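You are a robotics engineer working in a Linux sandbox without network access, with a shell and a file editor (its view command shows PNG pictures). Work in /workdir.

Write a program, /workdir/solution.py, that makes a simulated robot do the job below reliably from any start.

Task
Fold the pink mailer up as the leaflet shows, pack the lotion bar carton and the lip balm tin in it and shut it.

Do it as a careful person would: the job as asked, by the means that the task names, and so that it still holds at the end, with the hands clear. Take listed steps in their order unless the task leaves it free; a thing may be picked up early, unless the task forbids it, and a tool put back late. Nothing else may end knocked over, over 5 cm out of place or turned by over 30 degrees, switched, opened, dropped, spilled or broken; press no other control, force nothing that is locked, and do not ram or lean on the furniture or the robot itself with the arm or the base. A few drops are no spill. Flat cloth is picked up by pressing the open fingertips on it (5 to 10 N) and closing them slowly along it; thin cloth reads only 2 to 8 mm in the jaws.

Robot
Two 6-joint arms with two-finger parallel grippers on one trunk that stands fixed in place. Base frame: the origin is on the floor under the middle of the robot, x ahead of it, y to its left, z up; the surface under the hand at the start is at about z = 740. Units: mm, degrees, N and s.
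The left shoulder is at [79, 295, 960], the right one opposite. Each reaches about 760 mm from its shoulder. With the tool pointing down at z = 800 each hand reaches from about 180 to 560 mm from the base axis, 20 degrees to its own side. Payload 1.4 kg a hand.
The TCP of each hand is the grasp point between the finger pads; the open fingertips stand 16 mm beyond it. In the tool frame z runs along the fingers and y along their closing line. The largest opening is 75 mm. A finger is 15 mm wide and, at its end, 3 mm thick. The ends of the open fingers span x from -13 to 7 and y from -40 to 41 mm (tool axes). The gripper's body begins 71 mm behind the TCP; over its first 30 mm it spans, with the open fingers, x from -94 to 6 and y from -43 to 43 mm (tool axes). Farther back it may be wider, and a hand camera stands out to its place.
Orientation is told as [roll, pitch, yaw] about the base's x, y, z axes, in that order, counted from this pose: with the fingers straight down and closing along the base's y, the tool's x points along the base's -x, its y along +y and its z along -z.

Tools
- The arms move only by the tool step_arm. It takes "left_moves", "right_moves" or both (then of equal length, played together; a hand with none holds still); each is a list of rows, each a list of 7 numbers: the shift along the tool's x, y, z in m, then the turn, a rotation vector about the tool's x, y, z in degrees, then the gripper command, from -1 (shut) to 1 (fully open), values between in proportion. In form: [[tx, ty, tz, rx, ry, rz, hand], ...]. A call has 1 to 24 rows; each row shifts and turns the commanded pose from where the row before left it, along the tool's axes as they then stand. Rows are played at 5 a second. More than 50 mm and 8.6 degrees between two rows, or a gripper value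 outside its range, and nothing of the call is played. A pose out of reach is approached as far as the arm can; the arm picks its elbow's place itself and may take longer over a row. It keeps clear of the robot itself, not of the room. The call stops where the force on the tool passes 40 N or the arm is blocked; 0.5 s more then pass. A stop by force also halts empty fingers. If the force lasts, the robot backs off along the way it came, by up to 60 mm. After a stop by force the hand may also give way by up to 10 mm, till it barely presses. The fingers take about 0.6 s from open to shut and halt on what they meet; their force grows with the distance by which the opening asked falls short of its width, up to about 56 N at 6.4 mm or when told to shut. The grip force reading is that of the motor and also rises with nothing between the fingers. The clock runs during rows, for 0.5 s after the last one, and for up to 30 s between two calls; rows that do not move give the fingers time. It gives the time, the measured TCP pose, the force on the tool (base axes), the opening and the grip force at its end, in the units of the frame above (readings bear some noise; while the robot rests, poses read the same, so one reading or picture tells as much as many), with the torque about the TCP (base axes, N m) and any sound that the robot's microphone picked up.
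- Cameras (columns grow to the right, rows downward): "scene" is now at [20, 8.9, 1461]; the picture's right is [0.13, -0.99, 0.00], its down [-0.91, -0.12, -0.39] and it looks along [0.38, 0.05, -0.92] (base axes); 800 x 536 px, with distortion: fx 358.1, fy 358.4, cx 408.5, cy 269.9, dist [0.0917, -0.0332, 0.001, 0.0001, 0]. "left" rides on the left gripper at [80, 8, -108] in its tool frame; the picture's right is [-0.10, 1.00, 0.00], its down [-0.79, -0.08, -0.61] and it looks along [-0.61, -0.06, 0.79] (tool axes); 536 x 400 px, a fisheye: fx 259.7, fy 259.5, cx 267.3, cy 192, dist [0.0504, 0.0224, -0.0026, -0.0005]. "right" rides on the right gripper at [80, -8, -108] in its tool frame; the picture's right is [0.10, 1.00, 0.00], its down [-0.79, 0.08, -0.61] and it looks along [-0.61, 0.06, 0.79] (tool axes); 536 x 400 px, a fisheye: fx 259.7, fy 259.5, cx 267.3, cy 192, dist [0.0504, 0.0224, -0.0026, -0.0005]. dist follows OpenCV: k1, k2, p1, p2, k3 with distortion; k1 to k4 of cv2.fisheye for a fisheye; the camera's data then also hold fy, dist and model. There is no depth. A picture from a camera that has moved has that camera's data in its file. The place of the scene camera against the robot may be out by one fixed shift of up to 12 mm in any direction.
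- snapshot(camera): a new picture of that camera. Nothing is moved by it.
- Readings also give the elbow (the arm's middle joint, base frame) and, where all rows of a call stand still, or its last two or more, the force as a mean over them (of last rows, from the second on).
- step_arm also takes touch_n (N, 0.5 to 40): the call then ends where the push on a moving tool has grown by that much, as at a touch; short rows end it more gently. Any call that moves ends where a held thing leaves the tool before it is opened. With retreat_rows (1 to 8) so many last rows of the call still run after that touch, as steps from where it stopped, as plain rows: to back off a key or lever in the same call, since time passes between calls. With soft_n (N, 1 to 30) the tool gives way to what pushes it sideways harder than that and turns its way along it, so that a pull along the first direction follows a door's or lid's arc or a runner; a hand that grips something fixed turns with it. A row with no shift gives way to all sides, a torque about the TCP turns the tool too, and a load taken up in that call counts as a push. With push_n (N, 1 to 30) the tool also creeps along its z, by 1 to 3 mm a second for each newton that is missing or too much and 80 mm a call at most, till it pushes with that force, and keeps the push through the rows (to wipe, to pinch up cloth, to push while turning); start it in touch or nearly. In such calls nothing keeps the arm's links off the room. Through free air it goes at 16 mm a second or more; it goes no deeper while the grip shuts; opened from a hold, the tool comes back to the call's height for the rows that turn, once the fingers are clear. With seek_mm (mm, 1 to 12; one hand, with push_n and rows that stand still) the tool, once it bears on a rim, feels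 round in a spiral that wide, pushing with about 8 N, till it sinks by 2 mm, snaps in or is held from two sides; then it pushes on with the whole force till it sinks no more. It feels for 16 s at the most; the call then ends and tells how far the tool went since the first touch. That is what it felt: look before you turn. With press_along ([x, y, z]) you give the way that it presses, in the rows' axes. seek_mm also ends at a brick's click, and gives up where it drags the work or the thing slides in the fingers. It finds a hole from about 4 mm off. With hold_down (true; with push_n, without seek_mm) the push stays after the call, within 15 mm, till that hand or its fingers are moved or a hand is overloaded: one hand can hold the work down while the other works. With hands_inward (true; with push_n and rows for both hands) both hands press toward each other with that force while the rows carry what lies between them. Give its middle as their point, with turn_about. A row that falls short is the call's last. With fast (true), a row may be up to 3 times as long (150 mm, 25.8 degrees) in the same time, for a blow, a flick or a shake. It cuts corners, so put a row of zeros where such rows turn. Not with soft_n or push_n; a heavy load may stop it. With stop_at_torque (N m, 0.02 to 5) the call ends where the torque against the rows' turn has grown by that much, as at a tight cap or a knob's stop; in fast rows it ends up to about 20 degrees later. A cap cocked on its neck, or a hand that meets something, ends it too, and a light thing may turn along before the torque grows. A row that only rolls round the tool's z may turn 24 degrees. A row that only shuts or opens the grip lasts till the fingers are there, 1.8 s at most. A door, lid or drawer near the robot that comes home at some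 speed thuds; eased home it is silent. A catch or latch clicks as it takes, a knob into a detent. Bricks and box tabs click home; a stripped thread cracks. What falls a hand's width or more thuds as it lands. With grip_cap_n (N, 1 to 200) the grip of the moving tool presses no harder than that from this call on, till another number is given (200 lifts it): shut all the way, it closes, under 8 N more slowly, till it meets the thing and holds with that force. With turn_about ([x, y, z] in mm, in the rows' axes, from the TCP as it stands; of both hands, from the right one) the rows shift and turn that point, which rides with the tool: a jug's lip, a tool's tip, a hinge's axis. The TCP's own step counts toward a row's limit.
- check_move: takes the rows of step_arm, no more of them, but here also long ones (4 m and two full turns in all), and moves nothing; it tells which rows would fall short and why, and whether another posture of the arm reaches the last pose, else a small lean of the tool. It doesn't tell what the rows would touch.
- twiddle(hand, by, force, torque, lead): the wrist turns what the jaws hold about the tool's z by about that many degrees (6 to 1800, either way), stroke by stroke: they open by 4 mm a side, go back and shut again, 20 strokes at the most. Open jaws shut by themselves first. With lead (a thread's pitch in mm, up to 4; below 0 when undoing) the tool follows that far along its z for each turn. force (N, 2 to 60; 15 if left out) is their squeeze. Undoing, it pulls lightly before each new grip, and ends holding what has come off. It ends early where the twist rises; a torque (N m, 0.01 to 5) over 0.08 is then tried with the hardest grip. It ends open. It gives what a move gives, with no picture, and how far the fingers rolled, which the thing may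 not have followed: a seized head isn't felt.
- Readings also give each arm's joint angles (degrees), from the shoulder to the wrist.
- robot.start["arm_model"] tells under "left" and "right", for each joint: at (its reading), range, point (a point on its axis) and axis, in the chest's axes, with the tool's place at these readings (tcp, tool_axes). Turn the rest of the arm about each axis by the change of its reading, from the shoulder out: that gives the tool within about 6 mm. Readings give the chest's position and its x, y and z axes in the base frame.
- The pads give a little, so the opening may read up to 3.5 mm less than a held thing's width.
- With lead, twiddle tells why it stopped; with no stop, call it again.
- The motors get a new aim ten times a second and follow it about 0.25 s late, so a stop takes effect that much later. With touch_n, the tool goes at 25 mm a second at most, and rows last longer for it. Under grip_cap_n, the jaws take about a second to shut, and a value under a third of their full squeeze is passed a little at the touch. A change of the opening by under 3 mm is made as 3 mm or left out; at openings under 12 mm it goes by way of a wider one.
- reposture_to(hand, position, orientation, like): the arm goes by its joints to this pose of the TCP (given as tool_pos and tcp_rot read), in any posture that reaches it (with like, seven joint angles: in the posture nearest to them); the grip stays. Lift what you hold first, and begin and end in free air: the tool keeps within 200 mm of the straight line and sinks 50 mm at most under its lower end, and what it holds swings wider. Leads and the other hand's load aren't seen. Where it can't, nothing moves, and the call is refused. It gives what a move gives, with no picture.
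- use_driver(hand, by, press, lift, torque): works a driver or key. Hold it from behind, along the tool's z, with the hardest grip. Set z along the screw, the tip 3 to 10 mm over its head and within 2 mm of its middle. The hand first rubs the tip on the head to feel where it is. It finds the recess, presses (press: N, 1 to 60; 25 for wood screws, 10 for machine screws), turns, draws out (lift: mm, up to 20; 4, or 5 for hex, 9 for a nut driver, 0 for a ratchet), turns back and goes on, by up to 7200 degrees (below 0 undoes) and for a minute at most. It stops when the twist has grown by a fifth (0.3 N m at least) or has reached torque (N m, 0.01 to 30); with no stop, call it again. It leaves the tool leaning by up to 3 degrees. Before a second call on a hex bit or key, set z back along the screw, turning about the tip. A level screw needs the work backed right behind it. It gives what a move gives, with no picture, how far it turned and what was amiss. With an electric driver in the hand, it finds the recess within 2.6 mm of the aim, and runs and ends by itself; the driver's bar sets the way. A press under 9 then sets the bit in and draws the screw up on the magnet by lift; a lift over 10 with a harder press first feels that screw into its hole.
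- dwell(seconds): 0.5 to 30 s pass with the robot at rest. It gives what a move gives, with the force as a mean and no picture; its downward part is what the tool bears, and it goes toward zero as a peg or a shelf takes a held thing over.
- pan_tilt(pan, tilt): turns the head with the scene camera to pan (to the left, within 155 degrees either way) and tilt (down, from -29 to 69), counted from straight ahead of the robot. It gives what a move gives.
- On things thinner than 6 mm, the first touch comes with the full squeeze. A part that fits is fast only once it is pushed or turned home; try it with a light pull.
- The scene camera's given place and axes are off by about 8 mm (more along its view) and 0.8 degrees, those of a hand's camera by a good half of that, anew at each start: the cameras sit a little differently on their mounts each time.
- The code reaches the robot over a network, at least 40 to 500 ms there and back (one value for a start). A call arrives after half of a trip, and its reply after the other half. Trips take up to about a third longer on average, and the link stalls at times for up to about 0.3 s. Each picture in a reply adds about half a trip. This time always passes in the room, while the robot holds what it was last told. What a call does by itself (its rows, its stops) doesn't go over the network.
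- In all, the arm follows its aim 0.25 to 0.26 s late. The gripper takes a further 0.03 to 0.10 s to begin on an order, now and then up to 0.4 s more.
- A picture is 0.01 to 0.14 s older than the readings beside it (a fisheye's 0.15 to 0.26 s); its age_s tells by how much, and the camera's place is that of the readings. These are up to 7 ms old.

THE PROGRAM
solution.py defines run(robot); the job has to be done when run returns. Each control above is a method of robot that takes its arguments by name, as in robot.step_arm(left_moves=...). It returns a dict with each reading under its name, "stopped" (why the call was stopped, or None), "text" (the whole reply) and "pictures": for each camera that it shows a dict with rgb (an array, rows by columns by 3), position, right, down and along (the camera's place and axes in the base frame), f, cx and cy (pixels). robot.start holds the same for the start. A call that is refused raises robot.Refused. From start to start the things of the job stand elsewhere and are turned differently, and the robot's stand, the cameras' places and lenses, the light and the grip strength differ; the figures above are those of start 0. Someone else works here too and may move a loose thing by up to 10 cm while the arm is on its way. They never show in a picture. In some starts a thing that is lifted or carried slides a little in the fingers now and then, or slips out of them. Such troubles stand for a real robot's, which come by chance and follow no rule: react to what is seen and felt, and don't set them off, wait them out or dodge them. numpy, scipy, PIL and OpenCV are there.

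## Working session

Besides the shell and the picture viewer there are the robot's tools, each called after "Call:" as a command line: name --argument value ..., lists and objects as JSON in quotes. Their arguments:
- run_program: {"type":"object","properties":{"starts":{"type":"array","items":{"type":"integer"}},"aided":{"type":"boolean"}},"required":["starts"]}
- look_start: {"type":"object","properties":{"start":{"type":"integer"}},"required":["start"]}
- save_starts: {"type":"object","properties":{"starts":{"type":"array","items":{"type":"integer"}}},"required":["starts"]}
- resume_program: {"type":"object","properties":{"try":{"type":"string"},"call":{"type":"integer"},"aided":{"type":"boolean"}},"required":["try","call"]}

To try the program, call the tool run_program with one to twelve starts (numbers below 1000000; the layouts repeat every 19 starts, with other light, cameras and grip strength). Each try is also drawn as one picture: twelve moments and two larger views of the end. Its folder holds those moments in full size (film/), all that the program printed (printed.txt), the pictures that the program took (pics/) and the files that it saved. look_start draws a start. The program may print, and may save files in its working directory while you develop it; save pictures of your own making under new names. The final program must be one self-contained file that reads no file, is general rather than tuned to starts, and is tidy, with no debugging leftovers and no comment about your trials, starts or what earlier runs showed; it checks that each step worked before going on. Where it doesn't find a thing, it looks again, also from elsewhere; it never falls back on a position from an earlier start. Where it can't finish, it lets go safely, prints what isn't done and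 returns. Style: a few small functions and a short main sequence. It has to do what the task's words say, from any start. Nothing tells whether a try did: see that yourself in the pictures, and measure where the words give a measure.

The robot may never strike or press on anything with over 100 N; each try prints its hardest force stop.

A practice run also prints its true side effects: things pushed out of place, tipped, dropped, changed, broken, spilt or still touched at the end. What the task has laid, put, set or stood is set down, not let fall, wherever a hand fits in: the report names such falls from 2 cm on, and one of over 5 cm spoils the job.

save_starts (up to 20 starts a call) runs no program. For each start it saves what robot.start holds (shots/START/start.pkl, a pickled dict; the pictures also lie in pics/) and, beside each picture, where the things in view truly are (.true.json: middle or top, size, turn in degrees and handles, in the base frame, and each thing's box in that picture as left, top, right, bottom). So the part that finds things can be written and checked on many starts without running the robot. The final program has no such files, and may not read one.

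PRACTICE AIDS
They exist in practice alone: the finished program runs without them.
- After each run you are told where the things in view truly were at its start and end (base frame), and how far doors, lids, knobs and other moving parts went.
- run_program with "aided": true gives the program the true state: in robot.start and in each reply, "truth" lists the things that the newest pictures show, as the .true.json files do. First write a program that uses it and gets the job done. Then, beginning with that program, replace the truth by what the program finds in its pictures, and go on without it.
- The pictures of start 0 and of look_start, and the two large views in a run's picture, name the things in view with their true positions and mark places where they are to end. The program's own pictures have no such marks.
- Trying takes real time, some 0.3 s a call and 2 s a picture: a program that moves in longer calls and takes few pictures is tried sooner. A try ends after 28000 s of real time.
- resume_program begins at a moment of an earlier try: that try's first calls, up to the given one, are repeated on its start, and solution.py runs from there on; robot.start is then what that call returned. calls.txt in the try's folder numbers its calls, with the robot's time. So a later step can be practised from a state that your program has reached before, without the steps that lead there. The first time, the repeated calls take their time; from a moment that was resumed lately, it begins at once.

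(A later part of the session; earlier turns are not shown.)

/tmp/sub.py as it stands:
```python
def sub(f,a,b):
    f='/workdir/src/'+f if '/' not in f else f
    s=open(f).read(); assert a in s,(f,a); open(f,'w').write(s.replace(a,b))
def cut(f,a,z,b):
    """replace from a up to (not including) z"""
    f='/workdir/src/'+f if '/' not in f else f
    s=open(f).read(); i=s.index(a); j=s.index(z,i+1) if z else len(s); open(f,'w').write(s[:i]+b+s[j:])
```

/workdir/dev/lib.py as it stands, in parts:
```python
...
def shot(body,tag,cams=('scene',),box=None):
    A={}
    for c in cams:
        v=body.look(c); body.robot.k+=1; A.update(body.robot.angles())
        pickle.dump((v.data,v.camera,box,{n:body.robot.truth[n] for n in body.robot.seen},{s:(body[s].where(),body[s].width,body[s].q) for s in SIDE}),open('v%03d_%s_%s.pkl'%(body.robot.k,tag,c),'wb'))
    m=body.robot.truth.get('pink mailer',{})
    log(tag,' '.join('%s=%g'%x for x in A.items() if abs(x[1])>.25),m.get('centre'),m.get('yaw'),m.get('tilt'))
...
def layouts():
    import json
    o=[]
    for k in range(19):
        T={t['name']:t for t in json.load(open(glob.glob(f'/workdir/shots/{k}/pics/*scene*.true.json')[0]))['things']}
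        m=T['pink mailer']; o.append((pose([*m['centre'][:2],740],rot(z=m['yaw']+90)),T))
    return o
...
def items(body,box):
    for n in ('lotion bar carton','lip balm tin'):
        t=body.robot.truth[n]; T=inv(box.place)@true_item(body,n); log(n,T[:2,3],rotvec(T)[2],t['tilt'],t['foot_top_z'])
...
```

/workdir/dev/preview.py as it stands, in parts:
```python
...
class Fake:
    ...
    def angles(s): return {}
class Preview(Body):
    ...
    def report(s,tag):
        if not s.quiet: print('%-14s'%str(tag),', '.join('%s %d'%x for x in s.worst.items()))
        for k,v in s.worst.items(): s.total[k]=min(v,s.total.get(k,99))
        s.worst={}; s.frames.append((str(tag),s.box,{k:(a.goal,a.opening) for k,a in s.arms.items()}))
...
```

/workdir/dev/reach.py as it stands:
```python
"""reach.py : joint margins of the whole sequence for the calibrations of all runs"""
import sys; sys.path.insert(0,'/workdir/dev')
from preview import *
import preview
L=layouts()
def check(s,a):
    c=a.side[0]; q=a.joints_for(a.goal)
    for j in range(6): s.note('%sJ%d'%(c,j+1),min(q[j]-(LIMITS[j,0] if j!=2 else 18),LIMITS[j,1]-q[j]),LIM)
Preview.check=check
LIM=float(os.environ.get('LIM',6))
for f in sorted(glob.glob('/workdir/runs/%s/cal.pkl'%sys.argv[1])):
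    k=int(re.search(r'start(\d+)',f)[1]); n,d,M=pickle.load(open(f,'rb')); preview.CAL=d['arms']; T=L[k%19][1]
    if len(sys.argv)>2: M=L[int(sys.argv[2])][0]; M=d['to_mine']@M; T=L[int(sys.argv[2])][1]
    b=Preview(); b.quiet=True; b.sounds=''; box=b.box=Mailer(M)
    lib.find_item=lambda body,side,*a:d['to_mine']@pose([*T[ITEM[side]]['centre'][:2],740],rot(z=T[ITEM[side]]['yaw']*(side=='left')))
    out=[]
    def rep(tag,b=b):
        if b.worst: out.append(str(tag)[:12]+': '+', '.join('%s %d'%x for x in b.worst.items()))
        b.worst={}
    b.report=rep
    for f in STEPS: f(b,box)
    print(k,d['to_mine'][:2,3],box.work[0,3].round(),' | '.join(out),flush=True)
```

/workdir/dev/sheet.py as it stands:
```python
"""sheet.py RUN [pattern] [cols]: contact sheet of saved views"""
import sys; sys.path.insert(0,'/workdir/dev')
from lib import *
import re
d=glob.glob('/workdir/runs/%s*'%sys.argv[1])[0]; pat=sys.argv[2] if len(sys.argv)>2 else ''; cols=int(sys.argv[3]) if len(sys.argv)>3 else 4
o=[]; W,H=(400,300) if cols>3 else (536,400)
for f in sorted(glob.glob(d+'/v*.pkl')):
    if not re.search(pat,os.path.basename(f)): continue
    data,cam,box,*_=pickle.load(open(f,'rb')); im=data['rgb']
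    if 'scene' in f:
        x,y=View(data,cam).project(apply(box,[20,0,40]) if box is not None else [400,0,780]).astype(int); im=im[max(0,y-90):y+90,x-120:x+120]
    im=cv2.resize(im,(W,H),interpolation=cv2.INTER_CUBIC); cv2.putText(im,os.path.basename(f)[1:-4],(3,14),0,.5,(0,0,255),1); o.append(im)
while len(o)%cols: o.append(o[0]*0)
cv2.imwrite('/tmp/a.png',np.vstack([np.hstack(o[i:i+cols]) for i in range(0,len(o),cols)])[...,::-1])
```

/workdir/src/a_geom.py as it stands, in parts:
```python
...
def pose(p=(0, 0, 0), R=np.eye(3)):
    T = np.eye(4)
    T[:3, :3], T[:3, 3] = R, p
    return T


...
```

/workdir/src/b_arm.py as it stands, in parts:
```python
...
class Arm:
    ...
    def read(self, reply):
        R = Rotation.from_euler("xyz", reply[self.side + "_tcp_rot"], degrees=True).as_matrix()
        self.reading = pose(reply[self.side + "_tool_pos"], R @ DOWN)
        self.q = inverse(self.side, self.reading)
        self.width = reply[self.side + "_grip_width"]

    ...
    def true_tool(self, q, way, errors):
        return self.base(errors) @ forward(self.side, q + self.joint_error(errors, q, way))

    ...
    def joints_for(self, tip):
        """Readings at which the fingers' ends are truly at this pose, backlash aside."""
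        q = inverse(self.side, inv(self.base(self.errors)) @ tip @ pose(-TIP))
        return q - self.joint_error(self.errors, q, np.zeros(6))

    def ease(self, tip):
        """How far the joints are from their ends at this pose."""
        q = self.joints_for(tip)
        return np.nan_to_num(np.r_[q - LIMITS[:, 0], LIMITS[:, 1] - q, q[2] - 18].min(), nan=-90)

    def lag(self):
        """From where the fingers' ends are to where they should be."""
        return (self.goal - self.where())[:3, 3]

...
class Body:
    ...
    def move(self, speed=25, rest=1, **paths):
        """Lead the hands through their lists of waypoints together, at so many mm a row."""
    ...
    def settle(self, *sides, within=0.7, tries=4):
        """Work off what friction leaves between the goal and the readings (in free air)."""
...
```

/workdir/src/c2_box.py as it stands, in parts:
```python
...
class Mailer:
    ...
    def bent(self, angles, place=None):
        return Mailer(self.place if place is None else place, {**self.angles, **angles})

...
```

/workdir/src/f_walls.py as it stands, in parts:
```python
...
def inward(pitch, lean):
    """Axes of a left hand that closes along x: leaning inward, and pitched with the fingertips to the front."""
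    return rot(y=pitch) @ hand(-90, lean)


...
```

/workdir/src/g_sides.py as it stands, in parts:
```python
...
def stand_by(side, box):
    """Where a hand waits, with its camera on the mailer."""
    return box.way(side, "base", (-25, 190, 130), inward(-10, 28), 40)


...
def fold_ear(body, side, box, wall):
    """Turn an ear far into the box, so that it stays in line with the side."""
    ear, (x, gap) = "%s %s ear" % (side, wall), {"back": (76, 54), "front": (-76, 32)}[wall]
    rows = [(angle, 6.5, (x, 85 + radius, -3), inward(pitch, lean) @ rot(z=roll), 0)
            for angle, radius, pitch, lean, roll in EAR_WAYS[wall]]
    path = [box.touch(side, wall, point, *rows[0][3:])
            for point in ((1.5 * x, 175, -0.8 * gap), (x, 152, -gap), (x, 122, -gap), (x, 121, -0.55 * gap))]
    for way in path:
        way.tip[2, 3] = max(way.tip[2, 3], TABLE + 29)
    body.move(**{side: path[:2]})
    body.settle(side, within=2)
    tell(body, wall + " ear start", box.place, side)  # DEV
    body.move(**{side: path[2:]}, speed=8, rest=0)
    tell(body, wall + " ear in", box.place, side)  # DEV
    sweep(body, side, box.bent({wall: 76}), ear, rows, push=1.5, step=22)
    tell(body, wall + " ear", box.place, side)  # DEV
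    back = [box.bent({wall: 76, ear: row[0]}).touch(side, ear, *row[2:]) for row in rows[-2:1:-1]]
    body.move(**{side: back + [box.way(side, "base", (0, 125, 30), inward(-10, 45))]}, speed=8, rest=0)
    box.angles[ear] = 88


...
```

View /tmp/a.png

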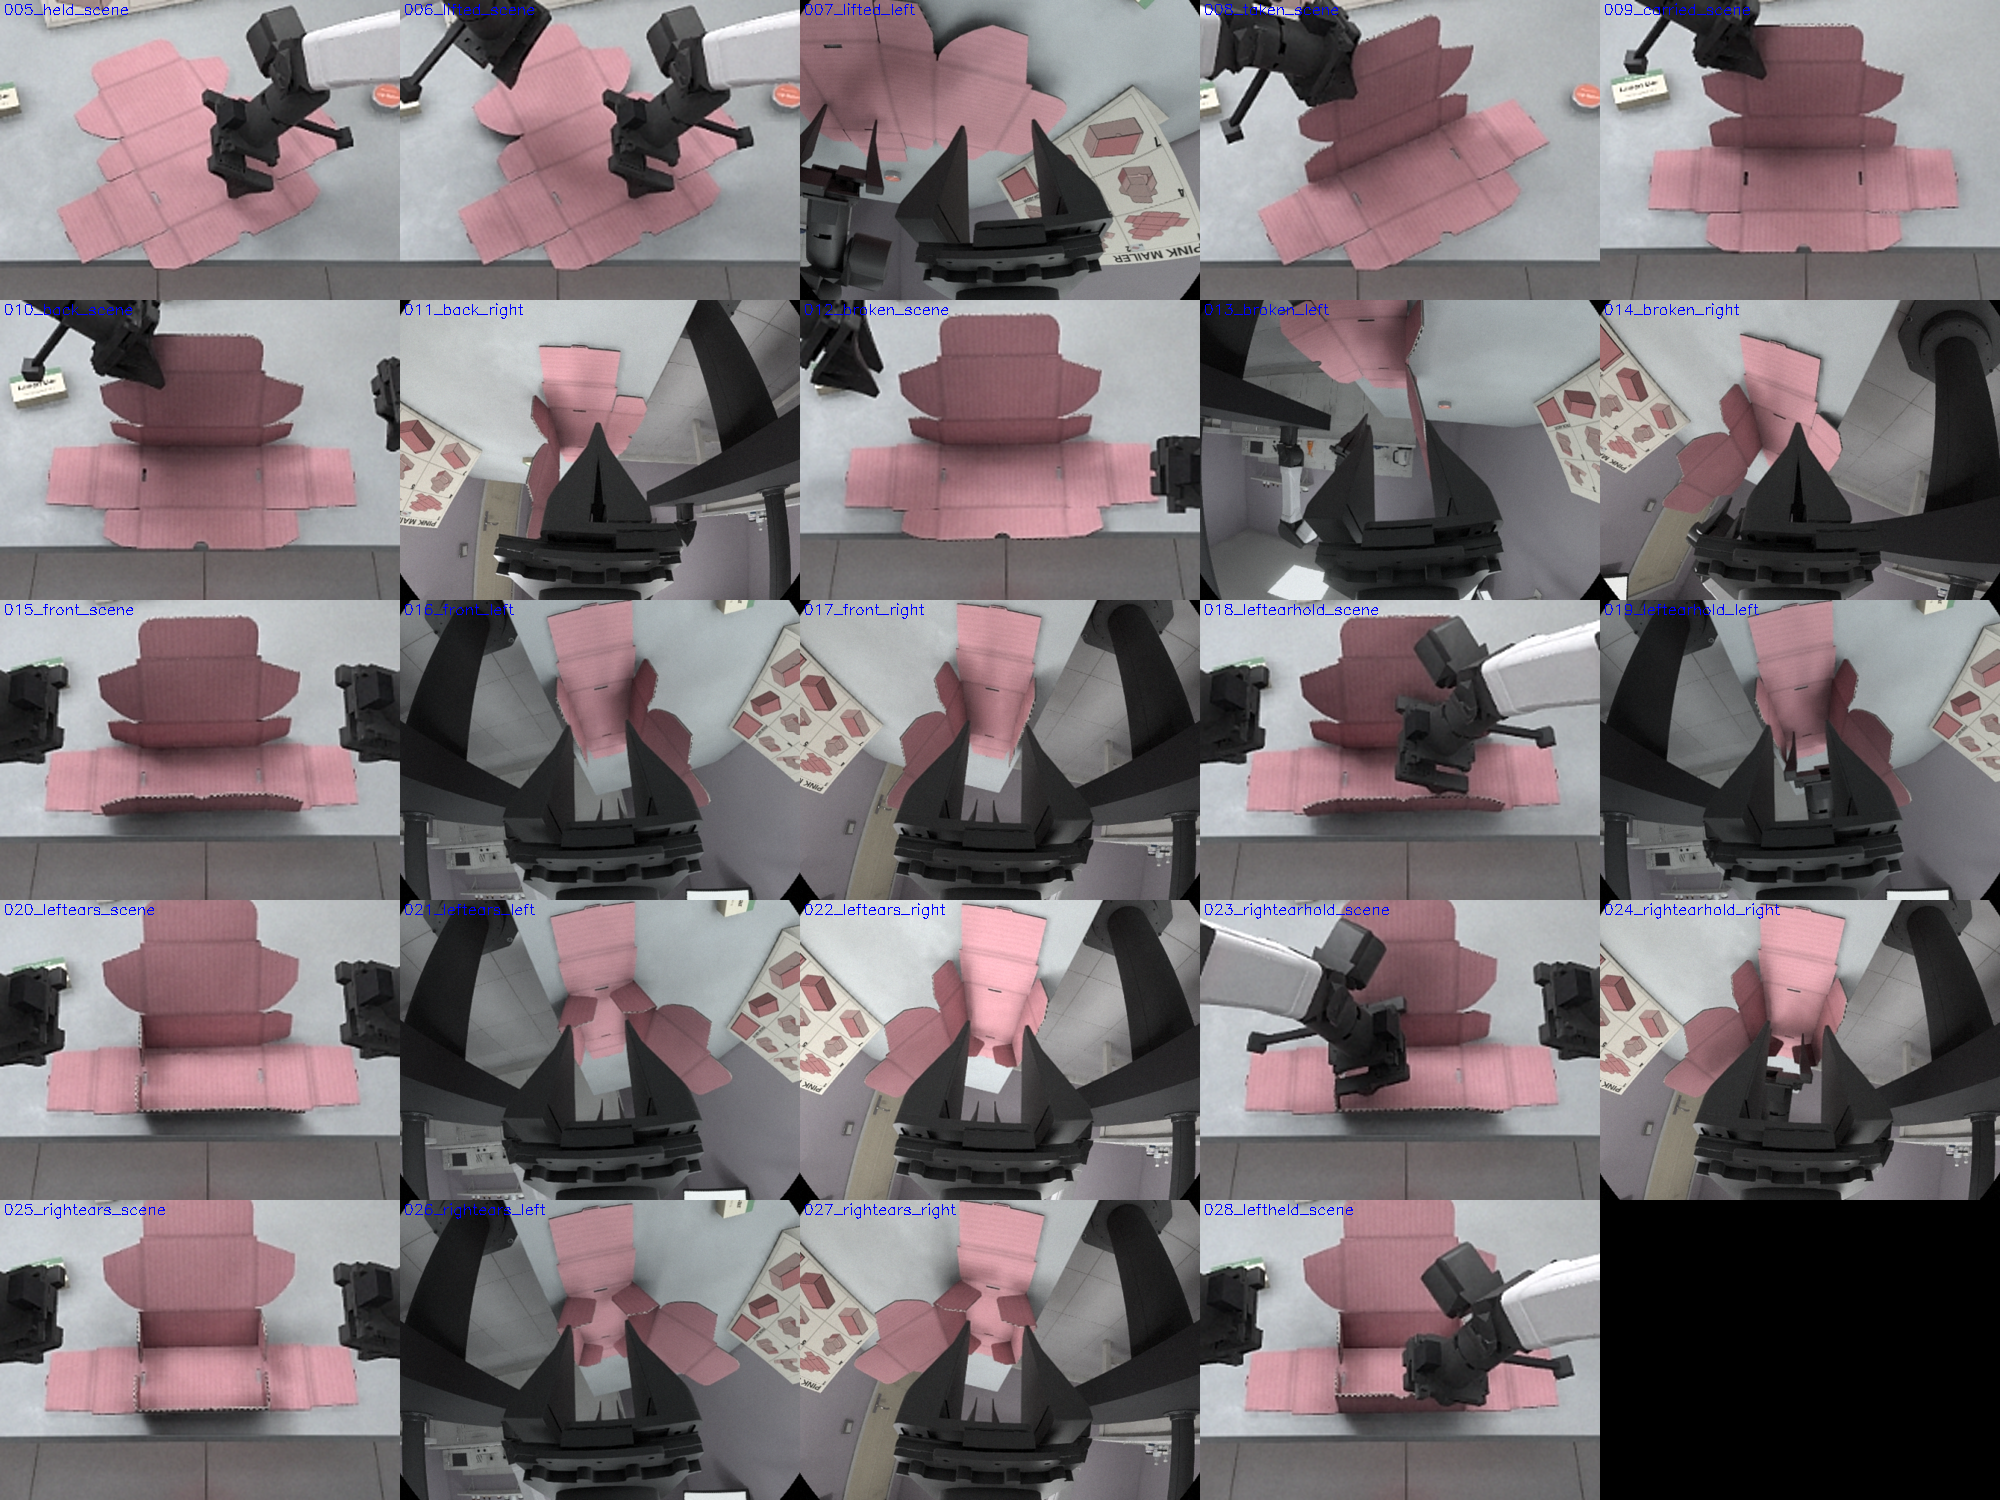

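```bash
cd /workdir; cat > /tmp/ed.py <<'E'
exec(open('/tmp/sub.py').read())
f='src/b_arm.py'
sub(f,'''    def lag(self):''','''    def within_limits(self, tip):
        """The same place, with the hand turned as far as its wrist allows."""
        for _ in range(5):
            q = self.joints_for(tip)
            allowed = np.r_[q[:3], np.clip(q, LIMITS[:, 0] + 3, LIMITS[:, 1] - 3)[3:]]
            if not 0.2 < norm(q - allowed) < 20:
                break
            tip = pose(tip[:3, 3], self.true_tool(allowed, np.zeros(6), self.errors)[:3, :3])
        return tip

    def lag(self):''')
sub(f,'''        q = self.joints_for(tip)
        if self.ease(tip) < 0:''','''        tip = self.within_limits(tip)
        q = self.joints_for(tip)
        if self.ease(tip) < 0:''')
E
python3 /tmp/ed.py; python3 dev/sheet.py 078_start27 'v0(29|[3-6])' 6; python3 -c "
import cv2; a=cv2.imread('/tmp/a.png'); cv2.imwrite('/tmp/a.png',cv2.resize(a,None,fx=.8,fy=.8,interpolation=cv2.INTER_AREA))"
```

```text
(no output)
```

View /tmp/a.png

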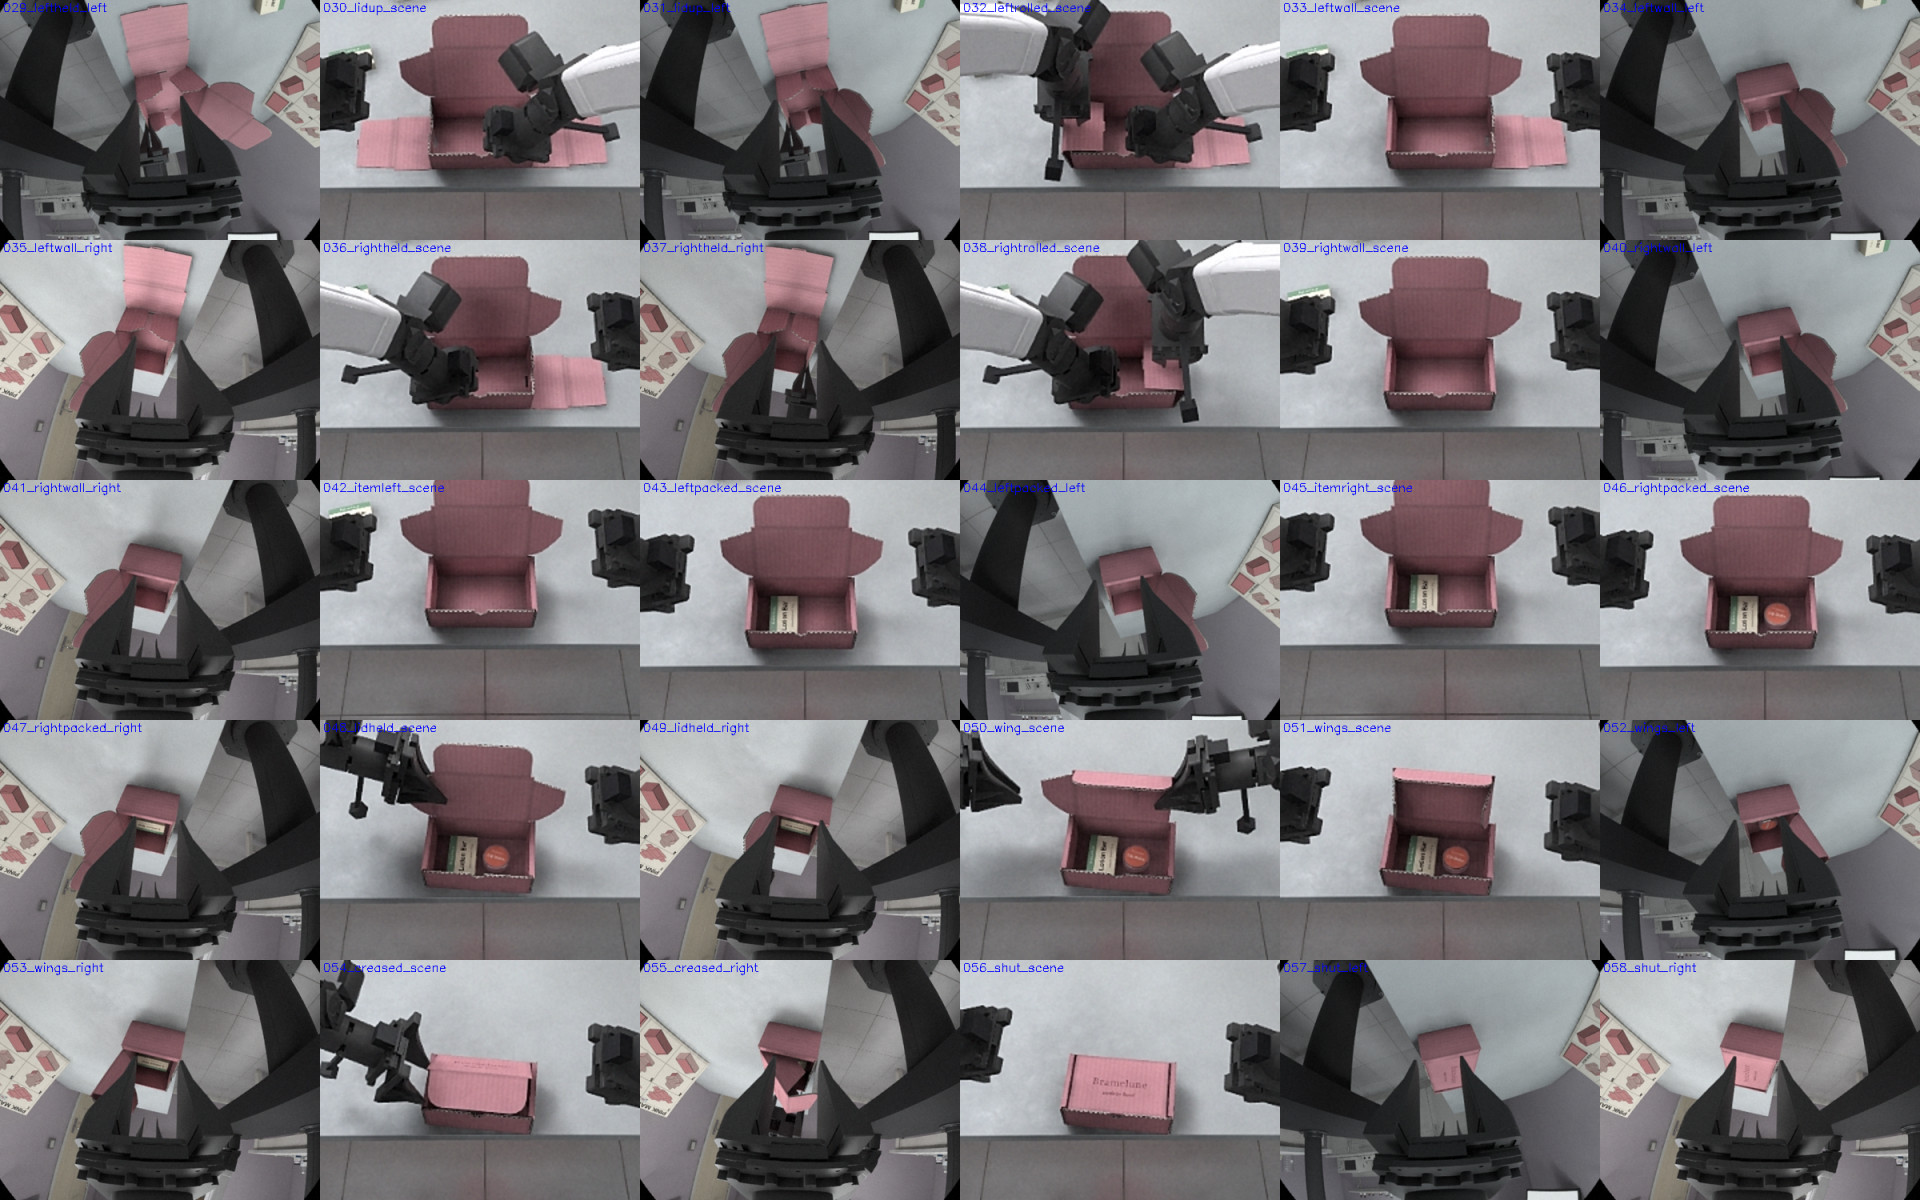

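```bash
cd /workdir; cat > /tmp/ed.py <<'E'
exec(open('/tmp/sub.py').read())
sub('g_sides.py','(-25, 190, 130), inward(-10, 28), 40)','(-15, 205, 195), inward(-10, 46), 75)')
f='h_pack.py'
sub(f,'''    body.settle(side, within=2)
    body.move(**{side: with_item(item, pitch / 3, 75, pitch)}''','''    body.settle(side, within=2)
    shot(body, "hover", ("scene", side), item)  # DEV
    body.move(**{side: with_item(item, pitch / 3, 75, pitch)}''')
sub(f,'''    return item
''','''    shot(body, "picked", (side,), item)  # DEV
    return item
''')
sub(f,'''    put(body, side, inside)''','''    shot(body, "over", ("scene", side), box.place)  # DEV
    put(body, side, inside)''')
E
python3 /tmp/ed.py; python3 dev/reach.py '076*' | tail -12; cat dev/pall.py
```

```text
19 [-8.8 -1.3] 423.0 
20 [5.47 2.93] 423.0 
21 [-2.84 10.02] 423.0 back ear sta: rJ6 5
23 [-9.97  8.  ] 423.0 
24 [-3.64  6.84] 436.0 
25 [-2.91 -3.88] 423.0 
26 [ 29.63 -10.54] 445.0 
27 [  7.19 -10.2 ] 445.0 back ear sta: lJ6 4
28 [22.85  1.45] 423.0 
31 [-16.88  11.84] 423.0 
33 [0.78 2.02] 423.0 
34 [-6.13 11.62] 423.0 broken: rJ4 5 | astride: rJ4 3
"""pall.py first last layouts..."""
import sys; sys.path.insert(0,'/workdir/dev')
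from preview import *
import preview
L=layouts(); a,z=int(sys.argv[1]),int(sys.argv[2])
preview.panel_dist=lambda *a:40
for k in map(int,sys.argv[3:]) if sys.argv[3:] else range(19):
    M,T=L[k]; b=Preview(); b.quiet=True; b.sounds=''; box=b.box=Mailer(M)
    lib.find_item=lambda body,side:pose([*T[ITEM[side]]['centre'][:2],740],rot(z=T[ITEM[side]]['yaw']*(side=='left')))
    out=[]
    def rep(tag,b=b):
        w={n:v for n,v in b.worst.items() if not(n=='far' and v>-600) and 'finger/table' not in n and not('hands' in n and v>40) and not ('plate' in n and v>25)}
        if w: out.append(str(tag)[:12]+': '+', '.join('%s %d'%x for x in w.items()))
        b.worst={}
    b.report=rep
    for f in STEPS[a:z]: f(b,box)
    print(k,' | '.join(out),flush=True)
```

```bash
cd /workdir; cat > dev/ptrans.py <<'E'
"""clearances of the legs to and from stand_by"""
import sys; sys.path.insert(0,'/workdir/dev')
from preview import *
import preview, inspect
n,d,(B,_)=pickle.load(open('runs/075_start22/carried.pkl','rb')); preview.CAL=d['arms']
b=Preview(); box=b.box=B.bent({},WORK); box.hand='left'; box.work=WORK; b.sounds=''
lib.find_item=lambda body,side,*a:pose([440,320*SIDE[side],740],rot(z=-90*(side=='left')))
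lib.tell=lambda *a:None
STATE={'front':dict(front=84,back=88,lid=-15,**{'left back ear':-25,'right back ear':-25}),'leftears':dict(front=70,back=74),'lidup':dict(back=88),'rightwall':dict(front=89,back=89),
 'wings':{'left wing':100,'right wing':100},'creased':dict(lid=40,tuck=70),'back':dict(back=88)}
def w(body,box,tag,*a,**k): box.angles.update(STATE.get(tag,{})); b.box=box.bent({})
lib.watch=w
sb=lib.stand_by; marks=[]
def stand_by(*a): x=sb(*a); x.sb=True; marks.append(x.tip); return x
lib.stand_by=stand_by
check=b.check; mv=b.move
def move(speed=25,rest=1,**paths):
    paths={s:p if isinstance(p,list) else [p] for s,p in paths.items()}
    for k in range(max(map(len,paths.values()))):
        leg={s:p[min(k,len(p)-1)] for s,p in paths.items()}
        on=any(hasattr(p,'sb') or any(norm(b[s].goal-m)<.5 for m in marks) for s,p in leg.items())
        b.check=check if on else lambda a:None
        mv(speed=12 if on else 40,**leg)
        if on: b.report(inspect.stack()[1].function+(' to' if any(hasattr(p,'sb') for p in leg.values()) else ' from'))
b.move=move
for f in STEPS[2:]: f(b,box)
E
python3 dev/ptrans.py | grep -v '^[a-z_]* \(to\|from\) *$' | cut -c1-200
```

```text
Traceback (most recent call last):
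  File "/workdir/dev/ptrans.py", line 26, in <module>
    for f in STEPS[2:]: f(b,box)
                        ~^^^^^^^
  File "/workdir/src/m_main.py", line 37, in long_walls
    stand_back(body, side, box)
    ~~~~~~~~~~^^^^^^^^^^^^^^^^^
  File "/workdir/src/f_walls.py", line 117, in stand_back
    body.move(**{side: [at(90, -3, (-4, 0), 100), at(105, -14, (-6.5, -2), 200), at(120, -30, (-6, -4), 200),
                        ~~^^^^^^^^^^^^^^^^^^^^^^
  File "/workdir/src/f_walls.py", line 105, in at
    wall, way = box.bent({"back": back}).frame("back"), lid_way(box, back, lid)
                                                        ~~~~~~~^^^^^^^^^^^^^^^^
  File "/workdir/src/f_walls.py", line 41, in lid_way
    way = Way(box.bent({"back": back, "lid": lid}, place).frame("lid") @ box.grip, 0, force)
                                                                         ^^^^^^^^
AttributeError: 'Mailer' object has no attribute 'grip'
```

```bash
cd /workdir; sed -i "s/box.hand='left';/box.hand=B.hand; box.grip=B.grip;/" dev/ptrans.py; timeout 550 python3 dev/ptrans.py 2>&1 | grep -v '^[a-z_]* \(to\|from\) *$' | cut -c1-200
```

```text
fold_ear from  r tip/base -25, r finger/back -13, r finger/lid -24, r finger/right wing -11, l J6 7, far -571
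fold_ears to   r tip/base -25, r finger/back -13, r finger/lid -24, r finger/right wing -11
fold_ear from  l tip/base -25, far -584
fold_ears to   l tip/base -25
raise_lid from far -586
roll_wall from r tip/front -22, r finger/front -2
roll_wall from l finger/left inner -5, l finger/left top -3
fold_tuck from l finger/left wing -21, l body/left wing 4
leave_lid to   r tip/right wing -23
```

```bash
cd /workdir; python3 - <<'E'
import sys; sys.path.insert(0,'dev')
from lib import *
for k,(M,T) in enumerate(layouts()):
    t=[v for n,v in T.items() if 'leaflet' in n][0]
    if k==0: print(t)
    print(k,[int(x) for x in t['centre']],t.get('yaw'),end=' | ')
E
```

```text
Traceback (most recent call last):
  File "<stdin>", line 4, in <module>
IndexError: list index out of range
```

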